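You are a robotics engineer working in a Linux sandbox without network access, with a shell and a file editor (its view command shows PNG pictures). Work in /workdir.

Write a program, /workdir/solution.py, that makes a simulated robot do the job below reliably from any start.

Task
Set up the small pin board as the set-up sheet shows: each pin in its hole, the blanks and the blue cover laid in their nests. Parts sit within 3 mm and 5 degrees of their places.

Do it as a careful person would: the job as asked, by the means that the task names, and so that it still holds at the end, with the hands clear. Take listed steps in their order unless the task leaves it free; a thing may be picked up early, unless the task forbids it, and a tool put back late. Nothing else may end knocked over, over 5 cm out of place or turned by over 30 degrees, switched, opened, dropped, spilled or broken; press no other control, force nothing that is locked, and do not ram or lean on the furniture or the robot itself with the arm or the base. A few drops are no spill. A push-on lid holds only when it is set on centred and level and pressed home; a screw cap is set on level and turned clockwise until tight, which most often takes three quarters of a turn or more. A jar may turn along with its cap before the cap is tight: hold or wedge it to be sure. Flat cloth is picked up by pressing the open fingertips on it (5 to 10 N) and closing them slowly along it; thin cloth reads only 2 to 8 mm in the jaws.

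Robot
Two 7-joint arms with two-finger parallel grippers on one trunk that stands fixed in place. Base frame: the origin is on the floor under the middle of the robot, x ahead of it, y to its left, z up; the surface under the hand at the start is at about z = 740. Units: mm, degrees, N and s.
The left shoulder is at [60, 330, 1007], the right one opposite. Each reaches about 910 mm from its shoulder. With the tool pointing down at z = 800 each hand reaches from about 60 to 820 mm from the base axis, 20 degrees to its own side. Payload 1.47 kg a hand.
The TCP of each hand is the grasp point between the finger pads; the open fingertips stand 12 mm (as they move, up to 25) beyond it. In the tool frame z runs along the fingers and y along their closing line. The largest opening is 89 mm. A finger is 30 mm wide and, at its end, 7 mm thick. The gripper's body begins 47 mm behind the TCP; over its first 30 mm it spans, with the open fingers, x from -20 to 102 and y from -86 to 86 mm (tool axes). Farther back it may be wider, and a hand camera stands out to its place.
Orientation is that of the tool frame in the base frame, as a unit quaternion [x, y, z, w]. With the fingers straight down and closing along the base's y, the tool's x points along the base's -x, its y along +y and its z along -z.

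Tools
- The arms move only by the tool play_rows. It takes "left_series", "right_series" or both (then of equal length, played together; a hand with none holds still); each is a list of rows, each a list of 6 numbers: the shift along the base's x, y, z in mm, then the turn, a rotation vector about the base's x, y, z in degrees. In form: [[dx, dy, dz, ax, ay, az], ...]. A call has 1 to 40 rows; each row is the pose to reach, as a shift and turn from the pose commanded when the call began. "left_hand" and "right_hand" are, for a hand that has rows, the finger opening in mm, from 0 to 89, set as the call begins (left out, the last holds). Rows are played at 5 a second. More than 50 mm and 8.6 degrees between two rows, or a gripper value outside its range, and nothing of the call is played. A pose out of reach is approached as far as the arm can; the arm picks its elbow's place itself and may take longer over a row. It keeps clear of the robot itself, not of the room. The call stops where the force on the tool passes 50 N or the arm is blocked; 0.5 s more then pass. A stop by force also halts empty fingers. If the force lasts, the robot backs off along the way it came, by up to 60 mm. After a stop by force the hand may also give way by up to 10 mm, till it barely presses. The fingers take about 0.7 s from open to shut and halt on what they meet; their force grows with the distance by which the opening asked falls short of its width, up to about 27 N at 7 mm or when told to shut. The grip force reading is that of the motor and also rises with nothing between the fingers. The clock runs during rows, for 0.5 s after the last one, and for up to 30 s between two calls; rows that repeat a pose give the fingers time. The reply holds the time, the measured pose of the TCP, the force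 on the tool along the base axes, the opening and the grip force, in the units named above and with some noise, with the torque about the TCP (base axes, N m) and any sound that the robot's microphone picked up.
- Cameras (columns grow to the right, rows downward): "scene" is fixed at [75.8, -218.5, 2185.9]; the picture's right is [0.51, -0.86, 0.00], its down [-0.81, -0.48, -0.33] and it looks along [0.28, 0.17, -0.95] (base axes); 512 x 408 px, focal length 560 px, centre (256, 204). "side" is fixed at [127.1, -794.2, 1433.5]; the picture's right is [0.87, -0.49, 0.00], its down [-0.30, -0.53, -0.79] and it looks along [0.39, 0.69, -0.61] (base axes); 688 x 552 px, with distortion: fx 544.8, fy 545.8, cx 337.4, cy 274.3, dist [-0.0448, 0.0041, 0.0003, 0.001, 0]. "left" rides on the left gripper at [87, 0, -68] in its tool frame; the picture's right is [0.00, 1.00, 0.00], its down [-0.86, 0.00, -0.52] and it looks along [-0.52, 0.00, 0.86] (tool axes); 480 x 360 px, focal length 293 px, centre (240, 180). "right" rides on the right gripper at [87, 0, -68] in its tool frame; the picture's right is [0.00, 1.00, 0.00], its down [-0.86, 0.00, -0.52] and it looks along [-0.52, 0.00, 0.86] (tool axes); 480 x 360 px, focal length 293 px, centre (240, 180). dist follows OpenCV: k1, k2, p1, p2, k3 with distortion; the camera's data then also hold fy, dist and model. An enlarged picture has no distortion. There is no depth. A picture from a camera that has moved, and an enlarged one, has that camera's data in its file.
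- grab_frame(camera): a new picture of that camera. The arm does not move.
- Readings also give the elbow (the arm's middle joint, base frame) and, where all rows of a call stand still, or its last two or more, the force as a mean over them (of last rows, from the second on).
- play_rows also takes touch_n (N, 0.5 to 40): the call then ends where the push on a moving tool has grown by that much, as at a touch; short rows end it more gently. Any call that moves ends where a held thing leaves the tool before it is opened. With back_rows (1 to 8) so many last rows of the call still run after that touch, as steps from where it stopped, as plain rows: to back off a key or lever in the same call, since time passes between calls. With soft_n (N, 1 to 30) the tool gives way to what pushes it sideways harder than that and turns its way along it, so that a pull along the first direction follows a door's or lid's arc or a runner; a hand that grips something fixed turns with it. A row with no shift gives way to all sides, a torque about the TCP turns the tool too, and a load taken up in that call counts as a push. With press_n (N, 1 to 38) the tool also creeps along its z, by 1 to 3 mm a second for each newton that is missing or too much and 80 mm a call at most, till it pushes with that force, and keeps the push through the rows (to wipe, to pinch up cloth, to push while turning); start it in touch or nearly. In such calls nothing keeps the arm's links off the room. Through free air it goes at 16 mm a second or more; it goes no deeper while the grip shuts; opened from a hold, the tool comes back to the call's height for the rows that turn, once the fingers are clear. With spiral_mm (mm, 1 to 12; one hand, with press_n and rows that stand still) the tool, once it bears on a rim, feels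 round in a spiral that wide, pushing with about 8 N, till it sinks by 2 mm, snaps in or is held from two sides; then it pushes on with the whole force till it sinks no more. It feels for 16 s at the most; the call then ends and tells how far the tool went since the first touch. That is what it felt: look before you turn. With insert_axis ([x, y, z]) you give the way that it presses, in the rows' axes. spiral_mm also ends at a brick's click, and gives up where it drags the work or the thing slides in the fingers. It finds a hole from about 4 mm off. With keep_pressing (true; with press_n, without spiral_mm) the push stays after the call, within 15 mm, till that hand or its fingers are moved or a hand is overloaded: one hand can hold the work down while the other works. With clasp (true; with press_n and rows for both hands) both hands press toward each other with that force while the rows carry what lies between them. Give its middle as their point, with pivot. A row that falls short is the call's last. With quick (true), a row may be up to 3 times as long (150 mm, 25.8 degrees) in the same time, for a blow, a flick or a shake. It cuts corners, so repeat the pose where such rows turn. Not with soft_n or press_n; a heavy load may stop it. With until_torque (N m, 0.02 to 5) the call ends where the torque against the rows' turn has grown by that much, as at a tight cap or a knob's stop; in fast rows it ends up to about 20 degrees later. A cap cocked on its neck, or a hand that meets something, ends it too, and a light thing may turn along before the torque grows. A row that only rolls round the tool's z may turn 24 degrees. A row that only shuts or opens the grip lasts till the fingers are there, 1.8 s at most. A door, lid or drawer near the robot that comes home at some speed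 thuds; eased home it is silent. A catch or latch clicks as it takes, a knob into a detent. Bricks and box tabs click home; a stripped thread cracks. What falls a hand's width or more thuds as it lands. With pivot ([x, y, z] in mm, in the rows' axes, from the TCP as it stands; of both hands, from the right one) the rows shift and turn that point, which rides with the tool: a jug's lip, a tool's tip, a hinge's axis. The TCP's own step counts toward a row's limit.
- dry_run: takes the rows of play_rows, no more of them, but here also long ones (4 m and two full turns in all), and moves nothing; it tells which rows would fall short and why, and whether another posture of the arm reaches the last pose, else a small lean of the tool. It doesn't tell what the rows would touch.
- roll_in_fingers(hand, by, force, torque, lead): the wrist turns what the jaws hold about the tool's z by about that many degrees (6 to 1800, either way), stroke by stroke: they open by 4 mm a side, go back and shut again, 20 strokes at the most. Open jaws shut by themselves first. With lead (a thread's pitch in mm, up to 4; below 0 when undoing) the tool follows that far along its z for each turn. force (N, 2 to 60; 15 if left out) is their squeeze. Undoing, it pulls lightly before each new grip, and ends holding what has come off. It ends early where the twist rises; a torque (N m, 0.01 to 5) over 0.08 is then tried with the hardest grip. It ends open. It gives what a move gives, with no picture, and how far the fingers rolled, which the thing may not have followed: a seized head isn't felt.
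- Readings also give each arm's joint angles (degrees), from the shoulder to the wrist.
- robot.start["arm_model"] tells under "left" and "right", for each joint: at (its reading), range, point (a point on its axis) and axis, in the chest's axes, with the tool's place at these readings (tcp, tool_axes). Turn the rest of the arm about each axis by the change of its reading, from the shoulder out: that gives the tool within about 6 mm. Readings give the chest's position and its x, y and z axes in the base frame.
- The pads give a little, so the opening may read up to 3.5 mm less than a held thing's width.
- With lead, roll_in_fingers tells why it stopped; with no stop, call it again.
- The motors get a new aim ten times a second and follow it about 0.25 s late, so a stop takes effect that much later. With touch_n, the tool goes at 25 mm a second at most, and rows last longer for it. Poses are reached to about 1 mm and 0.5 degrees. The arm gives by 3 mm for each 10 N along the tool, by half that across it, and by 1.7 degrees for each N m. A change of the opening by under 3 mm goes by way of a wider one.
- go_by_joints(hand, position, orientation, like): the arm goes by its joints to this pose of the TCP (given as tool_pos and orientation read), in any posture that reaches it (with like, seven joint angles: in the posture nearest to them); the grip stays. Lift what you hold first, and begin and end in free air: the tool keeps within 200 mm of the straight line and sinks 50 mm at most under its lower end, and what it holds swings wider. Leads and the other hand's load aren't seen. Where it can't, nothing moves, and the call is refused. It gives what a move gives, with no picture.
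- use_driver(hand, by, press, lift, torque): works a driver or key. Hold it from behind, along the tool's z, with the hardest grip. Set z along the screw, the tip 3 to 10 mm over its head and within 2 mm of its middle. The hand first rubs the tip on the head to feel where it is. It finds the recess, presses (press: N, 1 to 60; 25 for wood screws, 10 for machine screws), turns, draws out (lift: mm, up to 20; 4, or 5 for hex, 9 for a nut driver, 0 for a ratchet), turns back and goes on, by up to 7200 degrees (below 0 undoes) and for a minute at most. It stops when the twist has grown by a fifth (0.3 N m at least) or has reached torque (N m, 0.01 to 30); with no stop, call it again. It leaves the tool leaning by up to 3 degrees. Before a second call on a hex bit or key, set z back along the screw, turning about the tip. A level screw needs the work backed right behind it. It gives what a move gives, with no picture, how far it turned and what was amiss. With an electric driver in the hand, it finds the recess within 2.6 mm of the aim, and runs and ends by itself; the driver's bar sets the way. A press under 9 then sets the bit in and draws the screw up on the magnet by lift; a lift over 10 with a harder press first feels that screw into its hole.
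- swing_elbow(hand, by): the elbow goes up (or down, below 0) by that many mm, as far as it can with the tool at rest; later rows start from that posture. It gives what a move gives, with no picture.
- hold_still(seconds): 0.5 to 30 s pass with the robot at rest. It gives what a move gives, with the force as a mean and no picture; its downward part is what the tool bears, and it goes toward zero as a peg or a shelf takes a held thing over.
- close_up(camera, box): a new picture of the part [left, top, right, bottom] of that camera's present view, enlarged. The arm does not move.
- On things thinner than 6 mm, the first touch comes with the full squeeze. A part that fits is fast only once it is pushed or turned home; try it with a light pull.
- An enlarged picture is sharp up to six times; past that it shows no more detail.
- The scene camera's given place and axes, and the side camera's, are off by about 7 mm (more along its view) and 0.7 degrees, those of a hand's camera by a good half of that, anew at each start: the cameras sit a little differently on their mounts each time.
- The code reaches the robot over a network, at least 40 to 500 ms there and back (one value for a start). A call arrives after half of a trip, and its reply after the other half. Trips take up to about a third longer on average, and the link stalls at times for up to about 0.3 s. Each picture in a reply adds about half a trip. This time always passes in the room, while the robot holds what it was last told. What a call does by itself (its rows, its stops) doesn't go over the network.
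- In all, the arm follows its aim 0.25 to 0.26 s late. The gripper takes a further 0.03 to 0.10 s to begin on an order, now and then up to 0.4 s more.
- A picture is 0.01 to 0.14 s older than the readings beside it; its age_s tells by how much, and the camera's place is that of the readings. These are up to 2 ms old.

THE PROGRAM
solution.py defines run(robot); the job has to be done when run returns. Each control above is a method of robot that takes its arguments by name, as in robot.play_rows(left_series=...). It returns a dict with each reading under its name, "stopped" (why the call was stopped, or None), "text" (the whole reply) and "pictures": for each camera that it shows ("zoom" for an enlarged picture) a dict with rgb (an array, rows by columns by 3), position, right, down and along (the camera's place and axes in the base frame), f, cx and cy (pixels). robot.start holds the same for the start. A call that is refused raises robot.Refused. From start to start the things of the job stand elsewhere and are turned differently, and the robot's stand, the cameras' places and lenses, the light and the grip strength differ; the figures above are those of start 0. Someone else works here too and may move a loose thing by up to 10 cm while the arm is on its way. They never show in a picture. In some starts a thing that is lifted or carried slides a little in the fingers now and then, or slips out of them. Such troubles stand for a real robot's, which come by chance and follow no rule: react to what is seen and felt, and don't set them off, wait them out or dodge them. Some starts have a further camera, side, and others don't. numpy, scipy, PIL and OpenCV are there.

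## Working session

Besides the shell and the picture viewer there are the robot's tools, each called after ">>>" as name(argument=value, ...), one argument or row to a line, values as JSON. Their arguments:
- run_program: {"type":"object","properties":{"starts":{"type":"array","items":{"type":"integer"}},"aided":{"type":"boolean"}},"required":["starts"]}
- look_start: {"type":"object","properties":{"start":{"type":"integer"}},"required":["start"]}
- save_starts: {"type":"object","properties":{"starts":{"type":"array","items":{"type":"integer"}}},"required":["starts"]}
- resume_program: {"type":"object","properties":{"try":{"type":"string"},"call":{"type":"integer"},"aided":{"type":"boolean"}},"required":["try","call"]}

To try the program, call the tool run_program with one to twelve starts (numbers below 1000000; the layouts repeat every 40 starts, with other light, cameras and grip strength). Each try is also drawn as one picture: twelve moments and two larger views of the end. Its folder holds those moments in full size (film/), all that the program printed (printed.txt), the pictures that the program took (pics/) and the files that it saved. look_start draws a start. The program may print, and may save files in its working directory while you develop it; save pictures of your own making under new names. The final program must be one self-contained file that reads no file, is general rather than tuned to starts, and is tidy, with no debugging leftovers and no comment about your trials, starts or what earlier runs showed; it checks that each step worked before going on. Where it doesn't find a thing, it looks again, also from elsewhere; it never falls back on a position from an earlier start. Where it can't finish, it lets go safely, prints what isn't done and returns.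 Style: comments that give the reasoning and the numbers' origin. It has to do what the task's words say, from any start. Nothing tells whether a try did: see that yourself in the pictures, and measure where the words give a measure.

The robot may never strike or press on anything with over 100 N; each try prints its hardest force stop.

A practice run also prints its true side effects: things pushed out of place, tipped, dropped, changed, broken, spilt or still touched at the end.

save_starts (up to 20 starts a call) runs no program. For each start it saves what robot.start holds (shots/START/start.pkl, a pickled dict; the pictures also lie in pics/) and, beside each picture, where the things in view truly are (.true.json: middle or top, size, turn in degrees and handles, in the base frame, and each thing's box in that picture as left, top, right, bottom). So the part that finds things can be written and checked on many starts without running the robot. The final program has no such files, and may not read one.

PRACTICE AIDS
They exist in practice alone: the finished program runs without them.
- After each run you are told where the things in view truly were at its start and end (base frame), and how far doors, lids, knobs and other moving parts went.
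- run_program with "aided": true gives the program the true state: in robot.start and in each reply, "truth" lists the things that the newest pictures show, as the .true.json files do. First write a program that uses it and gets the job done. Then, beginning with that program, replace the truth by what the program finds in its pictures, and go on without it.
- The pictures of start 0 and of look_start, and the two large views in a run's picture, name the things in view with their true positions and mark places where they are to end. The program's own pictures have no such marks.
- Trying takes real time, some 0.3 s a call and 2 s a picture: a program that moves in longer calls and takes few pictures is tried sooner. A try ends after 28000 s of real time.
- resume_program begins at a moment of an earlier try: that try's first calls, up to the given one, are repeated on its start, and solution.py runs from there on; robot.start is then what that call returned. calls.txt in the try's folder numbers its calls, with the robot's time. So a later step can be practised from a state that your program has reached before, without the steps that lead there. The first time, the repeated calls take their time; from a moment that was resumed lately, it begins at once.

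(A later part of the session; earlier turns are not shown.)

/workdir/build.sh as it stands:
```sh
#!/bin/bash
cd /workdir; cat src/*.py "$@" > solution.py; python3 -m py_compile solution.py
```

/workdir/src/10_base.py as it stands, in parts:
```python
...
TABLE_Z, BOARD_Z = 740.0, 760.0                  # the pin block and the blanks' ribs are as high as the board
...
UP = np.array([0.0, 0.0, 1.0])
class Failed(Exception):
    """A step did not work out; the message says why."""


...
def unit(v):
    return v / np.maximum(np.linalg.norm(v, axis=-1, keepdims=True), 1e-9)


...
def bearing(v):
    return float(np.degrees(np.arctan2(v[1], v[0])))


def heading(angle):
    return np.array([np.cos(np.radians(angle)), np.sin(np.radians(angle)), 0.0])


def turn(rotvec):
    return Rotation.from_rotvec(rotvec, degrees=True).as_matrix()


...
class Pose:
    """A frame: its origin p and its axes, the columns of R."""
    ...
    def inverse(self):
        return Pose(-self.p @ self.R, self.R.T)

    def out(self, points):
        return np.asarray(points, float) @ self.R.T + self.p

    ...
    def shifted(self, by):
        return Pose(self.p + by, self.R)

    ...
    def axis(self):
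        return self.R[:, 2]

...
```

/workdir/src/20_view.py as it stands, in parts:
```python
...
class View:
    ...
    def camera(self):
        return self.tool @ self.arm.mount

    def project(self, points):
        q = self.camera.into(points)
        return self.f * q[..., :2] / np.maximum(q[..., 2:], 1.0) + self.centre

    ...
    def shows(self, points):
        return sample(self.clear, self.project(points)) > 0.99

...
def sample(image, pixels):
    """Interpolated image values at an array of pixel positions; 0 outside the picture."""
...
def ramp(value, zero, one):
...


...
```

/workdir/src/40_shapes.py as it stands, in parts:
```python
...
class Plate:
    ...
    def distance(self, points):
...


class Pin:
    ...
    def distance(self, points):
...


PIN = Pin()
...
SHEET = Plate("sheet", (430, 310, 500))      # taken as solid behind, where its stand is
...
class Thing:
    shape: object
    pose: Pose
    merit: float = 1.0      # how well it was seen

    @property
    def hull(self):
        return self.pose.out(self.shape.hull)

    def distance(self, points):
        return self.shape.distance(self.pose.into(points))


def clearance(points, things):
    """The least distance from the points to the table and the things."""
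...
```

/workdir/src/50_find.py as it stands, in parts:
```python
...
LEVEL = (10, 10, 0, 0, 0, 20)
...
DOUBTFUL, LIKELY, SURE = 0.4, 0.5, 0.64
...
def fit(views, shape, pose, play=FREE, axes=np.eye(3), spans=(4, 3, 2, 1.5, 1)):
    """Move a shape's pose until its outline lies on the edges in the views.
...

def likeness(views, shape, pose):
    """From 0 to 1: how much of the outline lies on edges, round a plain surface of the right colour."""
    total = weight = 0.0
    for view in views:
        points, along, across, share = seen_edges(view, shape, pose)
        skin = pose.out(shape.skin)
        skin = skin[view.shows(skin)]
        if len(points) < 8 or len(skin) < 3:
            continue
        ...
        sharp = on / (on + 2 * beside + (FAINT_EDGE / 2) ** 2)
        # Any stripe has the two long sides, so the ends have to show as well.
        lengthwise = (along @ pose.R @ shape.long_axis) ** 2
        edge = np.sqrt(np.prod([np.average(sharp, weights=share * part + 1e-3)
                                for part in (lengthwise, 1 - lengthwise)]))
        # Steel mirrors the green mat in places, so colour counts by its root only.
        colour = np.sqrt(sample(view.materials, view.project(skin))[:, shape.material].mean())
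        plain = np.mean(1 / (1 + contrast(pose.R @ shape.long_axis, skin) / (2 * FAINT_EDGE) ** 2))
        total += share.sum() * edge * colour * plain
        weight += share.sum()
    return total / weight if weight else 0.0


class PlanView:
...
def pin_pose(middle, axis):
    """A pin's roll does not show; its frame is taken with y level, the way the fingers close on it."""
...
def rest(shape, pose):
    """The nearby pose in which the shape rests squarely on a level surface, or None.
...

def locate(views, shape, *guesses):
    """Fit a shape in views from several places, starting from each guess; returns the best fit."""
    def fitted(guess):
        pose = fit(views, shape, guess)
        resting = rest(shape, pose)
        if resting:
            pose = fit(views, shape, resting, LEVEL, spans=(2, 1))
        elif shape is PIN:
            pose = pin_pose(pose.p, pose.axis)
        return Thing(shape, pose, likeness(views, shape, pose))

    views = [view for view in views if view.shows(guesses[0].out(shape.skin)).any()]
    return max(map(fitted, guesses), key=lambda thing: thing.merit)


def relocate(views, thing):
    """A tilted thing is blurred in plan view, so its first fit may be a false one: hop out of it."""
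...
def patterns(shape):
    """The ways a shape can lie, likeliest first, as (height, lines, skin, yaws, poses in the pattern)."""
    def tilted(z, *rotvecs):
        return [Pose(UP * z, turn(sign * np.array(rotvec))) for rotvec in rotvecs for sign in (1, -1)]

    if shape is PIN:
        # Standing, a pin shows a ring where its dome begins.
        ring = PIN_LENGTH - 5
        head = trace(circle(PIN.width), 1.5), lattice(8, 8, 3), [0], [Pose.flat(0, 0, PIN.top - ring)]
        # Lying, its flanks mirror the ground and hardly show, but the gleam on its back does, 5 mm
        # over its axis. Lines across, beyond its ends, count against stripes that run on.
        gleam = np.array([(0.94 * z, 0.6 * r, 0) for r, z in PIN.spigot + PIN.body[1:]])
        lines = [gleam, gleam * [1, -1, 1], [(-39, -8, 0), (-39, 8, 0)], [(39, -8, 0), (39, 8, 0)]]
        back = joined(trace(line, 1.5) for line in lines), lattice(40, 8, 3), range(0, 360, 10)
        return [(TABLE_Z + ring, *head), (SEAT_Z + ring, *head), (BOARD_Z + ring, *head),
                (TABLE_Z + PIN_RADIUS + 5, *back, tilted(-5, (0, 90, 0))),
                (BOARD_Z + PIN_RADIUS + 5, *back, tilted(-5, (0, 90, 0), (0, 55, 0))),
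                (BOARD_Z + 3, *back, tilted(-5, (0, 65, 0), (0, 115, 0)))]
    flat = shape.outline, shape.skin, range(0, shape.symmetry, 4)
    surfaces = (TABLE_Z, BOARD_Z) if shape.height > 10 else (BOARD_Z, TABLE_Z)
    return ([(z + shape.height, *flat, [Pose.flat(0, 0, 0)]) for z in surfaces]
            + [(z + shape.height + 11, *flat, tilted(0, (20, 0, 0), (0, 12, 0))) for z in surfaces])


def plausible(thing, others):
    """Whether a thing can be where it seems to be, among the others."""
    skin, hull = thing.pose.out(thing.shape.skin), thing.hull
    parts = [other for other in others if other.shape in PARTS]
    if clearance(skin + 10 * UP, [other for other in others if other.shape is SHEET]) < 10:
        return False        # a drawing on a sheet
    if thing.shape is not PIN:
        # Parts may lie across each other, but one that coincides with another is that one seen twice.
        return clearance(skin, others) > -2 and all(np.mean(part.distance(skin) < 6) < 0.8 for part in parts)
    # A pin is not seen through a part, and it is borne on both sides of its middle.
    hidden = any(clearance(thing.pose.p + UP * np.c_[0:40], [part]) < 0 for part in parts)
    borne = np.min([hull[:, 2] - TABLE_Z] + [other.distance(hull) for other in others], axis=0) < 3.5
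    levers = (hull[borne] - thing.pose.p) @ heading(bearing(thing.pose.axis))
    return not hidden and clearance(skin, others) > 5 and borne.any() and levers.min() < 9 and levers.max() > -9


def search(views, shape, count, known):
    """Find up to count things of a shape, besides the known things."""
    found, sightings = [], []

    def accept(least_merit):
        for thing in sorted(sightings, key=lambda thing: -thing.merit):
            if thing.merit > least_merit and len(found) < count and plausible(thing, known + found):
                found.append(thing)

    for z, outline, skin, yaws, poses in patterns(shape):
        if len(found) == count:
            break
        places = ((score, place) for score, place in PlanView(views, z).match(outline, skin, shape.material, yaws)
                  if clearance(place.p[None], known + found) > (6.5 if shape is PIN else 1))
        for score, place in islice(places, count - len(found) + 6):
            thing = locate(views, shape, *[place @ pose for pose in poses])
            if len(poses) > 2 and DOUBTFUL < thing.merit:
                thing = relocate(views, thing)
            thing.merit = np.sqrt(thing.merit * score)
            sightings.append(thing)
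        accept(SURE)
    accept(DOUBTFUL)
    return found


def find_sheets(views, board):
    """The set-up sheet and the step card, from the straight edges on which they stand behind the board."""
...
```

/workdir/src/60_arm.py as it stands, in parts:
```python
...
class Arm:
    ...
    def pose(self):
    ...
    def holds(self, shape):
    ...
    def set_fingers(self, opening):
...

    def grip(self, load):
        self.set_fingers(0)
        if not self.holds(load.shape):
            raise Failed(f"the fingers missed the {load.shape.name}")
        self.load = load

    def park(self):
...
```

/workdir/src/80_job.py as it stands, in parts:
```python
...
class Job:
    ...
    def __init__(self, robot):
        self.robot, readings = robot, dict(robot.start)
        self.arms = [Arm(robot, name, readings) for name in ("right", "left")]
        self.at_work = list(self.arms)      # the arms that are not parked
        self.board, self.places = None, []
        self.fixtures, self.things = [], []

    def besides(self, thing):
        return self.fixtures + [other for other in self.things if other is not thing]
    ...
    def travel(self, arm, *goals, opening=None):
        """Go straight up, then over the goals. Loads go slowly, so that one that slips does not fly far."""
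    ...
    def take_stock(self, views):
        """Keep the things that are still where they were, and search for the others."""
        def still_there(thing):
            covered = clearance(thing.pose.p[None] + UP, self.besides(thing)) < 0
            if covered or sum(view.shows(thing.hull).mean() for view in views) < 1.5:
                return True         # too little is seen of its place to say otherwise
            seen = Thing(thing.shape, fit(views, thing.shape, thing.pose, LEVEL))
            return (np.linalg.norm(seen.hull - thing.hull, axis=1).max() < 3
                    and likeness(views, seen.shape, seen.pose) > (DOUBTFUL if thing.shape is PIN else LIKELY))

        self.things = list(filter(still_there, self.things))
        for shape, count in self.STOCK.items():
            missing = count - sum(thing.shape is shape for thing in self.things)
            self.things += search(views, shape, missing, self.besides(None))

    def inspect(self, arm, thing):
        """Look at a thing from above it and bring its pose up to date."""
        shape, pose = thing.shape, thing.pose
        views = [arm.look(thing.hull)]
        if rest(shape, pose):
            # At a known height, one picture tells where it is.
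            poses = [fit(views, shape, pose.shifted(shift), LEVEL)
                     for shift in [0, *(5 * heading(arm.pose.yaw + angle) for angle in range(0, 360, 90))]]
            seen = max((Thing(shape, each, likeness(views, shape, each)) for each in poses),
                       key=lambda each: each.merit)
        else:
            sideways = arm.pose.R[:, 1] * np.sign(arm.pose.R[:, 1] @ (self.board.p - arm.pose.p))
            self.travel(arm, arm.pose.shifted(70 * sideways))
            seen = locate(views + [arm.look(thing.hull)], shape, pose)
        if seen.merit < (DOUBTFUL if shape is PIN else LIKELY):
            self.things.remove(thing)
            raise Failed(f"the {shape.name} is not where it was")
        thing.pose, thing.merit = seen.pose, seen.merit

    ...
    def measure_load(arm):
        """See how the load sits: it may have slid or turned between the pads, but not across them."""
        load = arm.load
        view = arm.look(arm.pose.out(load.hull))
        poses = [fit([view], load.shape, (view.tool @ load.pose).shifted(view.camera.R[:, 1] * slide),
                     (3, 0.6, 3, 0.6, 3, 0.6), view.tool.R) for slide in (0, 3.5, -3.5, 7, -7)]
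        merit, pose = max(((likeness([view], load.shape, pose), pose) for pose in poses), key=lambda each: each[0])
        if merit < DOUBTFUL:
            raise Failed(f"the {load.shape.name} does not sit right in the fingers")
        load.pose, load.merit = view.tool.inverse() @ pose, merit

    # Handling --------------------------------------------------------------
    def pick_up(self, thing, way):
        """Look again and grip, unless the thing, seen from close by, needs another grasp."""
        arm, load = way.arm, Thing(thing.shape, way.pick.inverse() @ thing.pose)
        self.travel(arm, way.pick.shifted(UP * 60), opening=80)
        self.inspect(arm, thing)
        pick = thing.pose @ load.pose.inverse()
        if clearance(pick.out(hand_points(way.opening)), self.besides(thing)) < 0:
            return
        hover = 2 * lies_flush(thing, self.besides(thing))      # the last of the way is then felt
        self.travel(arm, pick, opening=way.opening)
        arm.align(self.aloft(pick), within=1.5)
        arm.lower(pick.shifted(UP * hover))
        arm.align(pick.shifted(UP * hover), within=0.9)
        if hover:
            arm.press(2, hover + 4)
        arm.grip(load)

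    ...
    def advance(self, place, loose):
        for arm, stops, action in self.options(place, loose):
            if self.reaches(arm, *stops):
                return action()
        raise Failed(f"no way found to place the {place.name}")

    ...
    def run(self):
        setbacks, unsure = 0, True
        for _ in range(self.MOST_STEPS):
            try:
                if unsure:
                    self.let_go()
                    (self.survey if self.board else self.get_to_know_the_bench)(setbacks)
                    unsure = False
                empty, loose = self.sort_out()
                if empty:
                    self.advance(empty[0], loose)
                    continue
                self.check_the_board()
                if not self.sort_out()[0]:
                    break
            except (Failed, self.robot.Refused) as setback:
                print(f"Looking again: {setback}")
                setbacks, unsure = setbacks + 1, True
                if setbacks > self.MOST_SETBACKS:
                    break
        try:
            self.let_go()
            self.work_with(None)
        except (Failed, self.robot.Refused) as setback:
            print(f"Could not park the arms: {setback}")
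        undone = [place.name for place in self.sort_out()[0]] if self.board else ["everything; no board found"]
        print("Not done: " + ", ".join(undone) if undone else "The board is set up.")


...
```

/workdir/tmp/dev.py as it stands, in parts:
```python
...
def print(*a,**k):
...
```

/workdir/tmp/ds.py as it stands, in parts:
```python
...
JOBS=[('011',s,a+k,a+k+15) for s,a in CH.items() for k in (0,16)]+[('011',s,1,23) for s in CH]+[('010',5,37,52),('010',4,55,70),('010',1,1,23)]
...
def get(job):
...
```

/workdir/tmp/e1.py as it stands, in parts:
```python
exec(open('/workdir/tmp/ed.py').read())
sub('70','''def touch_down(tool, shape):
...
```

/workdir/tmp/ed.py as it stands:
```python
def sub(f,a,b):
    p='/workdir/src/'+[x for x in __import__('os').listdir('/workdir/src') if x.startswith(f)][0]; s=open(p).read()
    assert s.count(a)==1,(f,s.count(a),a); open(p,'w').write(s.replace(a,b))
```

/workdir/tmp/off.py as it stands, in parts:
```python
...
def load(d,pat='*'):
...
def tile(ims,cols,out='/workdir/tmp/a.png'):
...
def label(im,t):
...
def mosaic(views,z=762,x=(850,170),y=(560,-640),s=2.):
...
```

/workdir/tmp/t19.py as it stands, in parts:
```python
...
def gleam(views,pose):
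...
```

View /workdir/tmp/a.png

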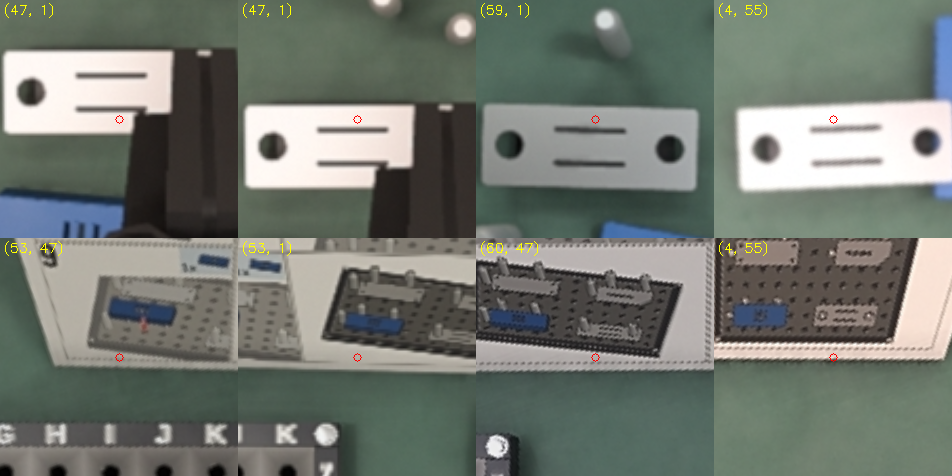

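```bash
cd /workdir && cat > tmp/t21.py <<'EOF'
exec(open('/workdir/tmp/ds.py').read())
def one(job):
    S,known,pins,pl=get(job); sh=find_sheets(S,known[0].pose)
    print(job,known[0].pose.p,[(t.pose.out([0,-155,0])[:2].round(),round(t.pose.yaw)) for t in sh])
    im=np.ascontiguousarray(mosaic(S,740,(930,130),(700,-760),3.))
    for t in sh:
        a,b=[(int((700-q[1])/3),int((930-q[0])/3)) for q in t.pose.out([[-215,-155,0],[215,-155,0]])]; cv2.line(im,a,b,(255,0,0),1)
    return label(im,job[1])
with Pool(2) as p: tile(p.map(one,JOBS[16:24]+JOBS[26:],1),3)
EOF
python3 tmp/t21.py
```

```text
('011', 47, 1, 23) [425.04 -50.1  760.  ] [(array([649., 203.]), -91), (array([ 637., -290.]), -85)]
('011', 53, 1, 23) [ 474.9  -150.15  760.  ] [(array([694., 106.]), -83), (array([ 634., -422.]), -91)]
('011', 56, 1, 23) [475.08 -50.06 760.  ] [(array([684., 184.]), -91), (array([ 658., -342.]), -84)]
('011', 60, 1, 23) [ 474.86 -150.05  760.  ] [(array([712.,  90.]), -85), (array([ 643., -414.]), -90)]
('011', 50, 1, 23) [ 524.89 -150.26  760.  ] [(array([ 703., -451.]), -94), (array([721.,  84.]), -95)]
('011', 51, 1, 23) [475.   -50.19 760.  ] [(array([712., 214.]), -93), (array([ 728., -313.]), -72)]
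('011', 54, 1, 23) [525.02 -50.13 760.  ] [(array([ 706., -286.]), -88), (array([718., 168.]), -90)]
('011', 59, 1, 23) [524.94 -50.32 760.  ] [(array([758., 200.]), -96), (array([ 738., -298.]), -84)]
('010', 1, 1, 23) [424.95 -50.03 760.  ] [(array([658., 202.]), -85), (array([ 673., -271.]), -83)]
```

View /workdir/tmp/a.png

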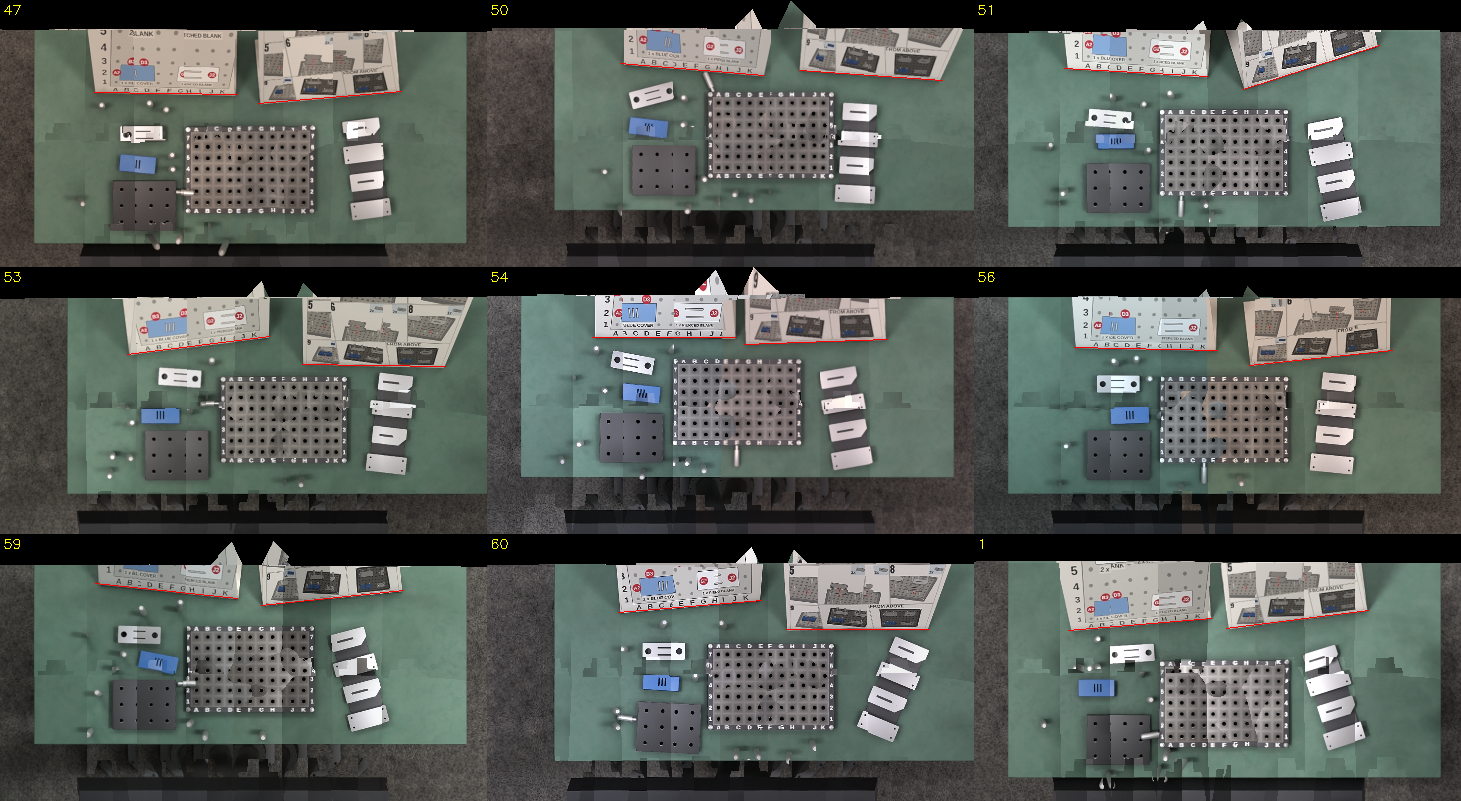

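```bash
cd /workdir && cat > tmp/e2.py <<'EOF'
exec(open('/workdir/tmp/ed.py').read())
sub('50','''        total += share.sum() * edge * colour * plain
''','''        lying_pin = shape is PIN and pose.tilt > 70
        total += share.sum() * edge * colour * plain * (gleam(view, skin) if lying_pin else 1)
''')
sub('50','''def likeness(views, shape, pose):''','''def gleam(view, axis):
    """The share of a lying pin, given as points on its axis, whose back is brighter than both flanks."""
    side = unit(np.cross(axis[-1] - axis[0], axis[0] - view.camera.p))
    grey = sample(view.colours, view.project(axis + np.reshape([-7.3, -2.5, 0, 2.5, 7.3], (5, 1, 1)) * side))[..., 0] + 5
    return ramp(grey[1:4].max(axis=0) / grey[[0, 4]].max(axis=0), 0.95, 1.25).mean()


def likeness(views, shape, pose):''')
sub('50','''def locate(views, shape, *guesses):''','''def best_of(views, shape, poses):
    return max((Thing(shape, pose, likeness(views, shape, pose)) for pose in poses), key=lambda thing: thing.merit)


def showing(views, shape, pose):
    return [view for view in views if view.shows(pose.out(shape.skin)).any()]


def settle(views, shape, guess):
    """Fit a shape that rests at a known height. Edges side by side can trap a fit, so it has several starts."""
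    starts = [guess, *(guess.shifted(4.5 * heading(guess.yaw + angle)) for angle in range(0, 360, 90)),
              *(Pose(guess.p, turn(UP * angle) @ guess.R) for angle in (6, -6))]
    views = showing(views, shape, guess)
    return best_of(views, shape, [fit(views, shape, start, LEVEL, spans=(3, 2, 1.5, 1)) for start in starts])


def locate(views, shape, *guesses):''')
sub('50','''        if resting:
            pose = fit(views, shape, resting, LEVEL, spans=(2, 1))
        elif shape is PIN:
            pose = pin_pose(pose.p, pose.axis)
        return Thing(shape, pose, likeness(views, shape, pose))

    views = [view for view in views if view.shows(guesses[0].out(shape.skin)).any()]
    return max(map(fitted, guesses), key=lambda thing: thing.merit)
''','''        if resting:
            return fit(views, shape, resting, LEVEL, spans=(2, 1))
        return pin_pose(pose.p, pose.axis) if shape is PIN else pose

    views = showing(views, shape, guesses[0])
    return best_of(views, shape, map(fitted, guesses))
''')
sub('50','''        gleam = np.array([(0.94 * z, 0.6 * r, 0) for r, z in PIN.spigot + PIN.body[1:]])
        lines = [gleam, gleam * [1, -1, 1],''','''        flank = np.array([(0.94 * z, 0.6 * r, 0) for r, z in PIN.spigot + PIN.body[1:]])
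        lines = [flank, flank * [1, -1, 1],''')
sub('50','''    borne = np.min([hull[:, 2] - TABLE_Z] + [other.distance(hull) for other in others], axis=0) < 3.5
''','''    sunk = hull - 3 * UP
    borne = np.min([sunk[:, 2] - TABLE_Z] + [other.distance(sunk) for other in others if other not in sheets], axis=0) < 1
''')
sub('50','''    if clearance(skin + 10 * UP, [other for other in others if other.shape is SHEET]) < 10:
''','''    sheets = [other for other in others if other.shape is SHEET]
    if clearance(skin + 10 * UP, sheets) < 10:
''')
sub('50','''def search(views, shape, count, known):
    """Find up to count things of a shape, besides the known things."""
''','''def search(views, shape, count, known, errors=()):
    """Find up to count things of a shape, besides the known things.

    errors are earlier sightings that came to nothing; the same again is believed less each time.
    """
''')
sub('50','''            thing = locate(views, shape, *[place @ pose for pose in poses])
            if len(poses) > 2 and DOUBTFUL < thing.merit:
                thing = relocate(views, thing)
            thing.merit = np.sqrt(thing.merit * score)
            sightings.append(thing)
''','''            guesses = [place @ pose for pose in poses]
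            fits = [locate(views, shape, *guesses)]
            if len(poses) > 2 and DOUBTFUL < fits[0].merit:
                fits = [relocate(views, fits[0])]
            if len(poses) > 1 and DOUBTFUL < score:
                fits += [settle(views, shape, guess) for guess in guesses if rest(shape, guess)]
            for thing in fits:
                doubt = sum(error.shape is shape and error.distance(thing.pose.p) < 3 for error in errors)
                sightings.append(Thing(shape, thing.pose, np.sqrt(thing.merit * score) * 0.9 ** doubt))
''')
sub('10','''    @property
    def yaw(self):
        return bearing(self.R[:, 0])
''','''    @property
    def yaw(self):
        return bearing(self.R[:, 0] if abs(self.R[2, 0]) < 0.99 else self.axis)
''')
sub('80','''            # At a known height, one picture tells where it is.
            poses = [fit(views, shape, pose.shifted(shift), LEVEL)
                     for shift in [0, *(5 * heading(arm.pose.yaw + angle) for angle in range(0, 360, 90))]]
            seen = max((Thing(shape, each, likeness(views, shape, each)) for each in poses),
                       key=lambda each: each.merit)
''','''            seen = settle(views, shape, pose)       # at a known height, one picture tells where it is
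''')
sub('80','''            self.things.remove(thing)
            raise Failed(f"the {shape.name} is not where it was")
''','''            raise Failed(f"the {shape.name} is not where it was", thing)
''')
sub('80','''        merit, pose = max(((likeness([view], load.shape, pose), pose) for pose in poses), key=lambda each: each[0])
        if merit < DOUBTFUL:
            raise Failed(f"the {load.shape.name} does not sit right in the fingers")
        load.pose, load.merit = view.tool.inverse() @ pose, merit
''','''        seen = best_of([view], load.shape, poses)
        if seen.merit < DOUBTFUL:
            raise Failed(f"the {load.shape.name} does not sit right in the fingers")
        load.pose, load.merit = view.tool.inverse() @ seen.pose, seen.merit
''')
sub('10','''    """A step did not work out; the message says why."""
''','''    """A step did not work out: why, and which things are not as they seemed."""

    def __init__(self, why, *mistaken):
        super().__init__(why)
        self.mistaken = mistaken
''')
sub('60','''    def grip(self, load):
        self.set_fingers(0)
        if not self.holds(load.shape):
            raise Failed(f"the fingers missed the {load.shape.name}")
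        self.load = load
''','''    def grip(self, thing, pose_in_hand):
        self.set_fingers(0)
        if not self.holds(thing.shape):
            raise Failed(f"the fingers missed the {thing.shape.name}", thing)
        self.load = Thing(thing.shape, pose_in_hand)
''')
sub('80','''        arm, load = way.arm, Thing(thing.shape, way.pick.inverse() @ thing.pose)
        self.travel(arm, way.pick.shifted(UP * 60), opening=80)
        self.inspect(arm, thing)
        pick = thing.pose @ load.pose.inverse()
''','''        arm, in_hand = way.arm, way.pick.inverse() @ thing.pose
        self.travel(arm, way.pick.shifted(UP * 60), opening=80)
        self.inspect(arm, thing)
        pick = thing.pose @ in_hand.inverse()
''')
sub('80','arm.grip(load)','arm.grip(thing, in_hand)')
sub('80','''        self.fixtures, self.things = [], []

''','''        self.fixtures, self.things, self.errors = [], [], []

''')
sub('80','search(views, shape, missing, self.besides(None))','search(views, shape, missing, self.besides(None), self.errors)')
sub('80','''        raise Failed(f"no way found to place the {place.name}")''','''        raise Failed(f"no way found to place the {place.name}", *(thing for thing in loose if thing.shape is place.shape))''')
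sub('80','''                setbacks, unsure = setbacks + 1, True
''','''                setbacks, unsure = setbacks + 1, True
                self.errors += getattr(setback, "mistaken", ())
                self.things = [thing for thing in self.things if thing not in self.errors]
''')
EOF
python3 tmp/e2.py && ./build.sh && grep -n "\.yaw" src/*.py | cut -c1-140
```

```text
src/30_board.py:68:    x = np.r_[board.p[:2], board.yaw, np.zeros(6 * len(arms))]
src/50_find.py:183:        heights, square, slant = surfaces + shape.height, Pose.flat(*pose.p, pose.yaw), 6
src/50_find.py:205:    starts = [guess, *(guess.shifted(4.5 * heading(guess.yaw + angle)) for angle in range(0, 360, 90)),
src/80_job.py:260:            turned = 0 if thing.shape is PIN else abs(wrap(off.yaw, thing.shape.symmetry))
```

```bash
cd /workdir && cat > tmp/e3.py <<'EOF'
exec(open('/workdir/tmp/ed.py').read())
sub('10','bearing(self.R[:, 0] if abs(self.R[2, 0]) < 0.99 else self.axis)','bearing(self.R[:, 0])')
sub('50','guess.shifted(4.5 * heading(guess.yaw + angle))','guess.shifted(4.5 * turn(UP * angle) @ guess.R[:, 1])')
sub('50','''    accept(DOUBTFUL)
''','''    accept(DOUBTFUL if shape is PIN else LIKELY)
''')
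EOF
python3 tmp/e3.py && ./build.sh tmp/dev.py && time python3 tmp/t15.py 0 4 24 25
```

```text
(47, 48) 73s 0.58/1t0 | 0.57/1t0 | 0.53/1t0 | 0.50/0t90 | 0.50/1t0 | 0.40/88t0 | 0.40/146t0 | MISS[353 149 767]t97 | MISS[371 166 748]t90
(51, 76) 89s NO str | not 0.69/1 | 0.57/1t0 | 0.55/1t0 | 0.53/1t90
(5, 37) 46s 0.56/1t0 | 0.54/2t90 | 0.42/30t0
(4, 55) 53s blu 0.69/0 | 0.58/1t0 | 0.57/1t0 | 0.56/1t0 | 0.55/1t0 | 0.45/159t90
real	2m22.011s
user	4m10.544s
sys	0m0.471s
```

```bash
cd /workdir && cat > tmp/e4.py <<'EOF'
exec(open('/workdir/tmp/ed.py').read())
sub('50','''    sunk = hull - 3 * UP
    borne = np.min([sunk[:, 2] - TABLE_Z] + [other.distance(sunk) for other in others if other not in sheets], axis=0) < 1
''','''    borne = np.min([hull[:, 2] - TABLE_Z] + [other.distance(hull) for other in others if other not in sheets], axis=0) < 3.5
''')
EOF
python3 tmp/e4.py && ./build.sh tmp/dev.py
```

```text
(no output)
```

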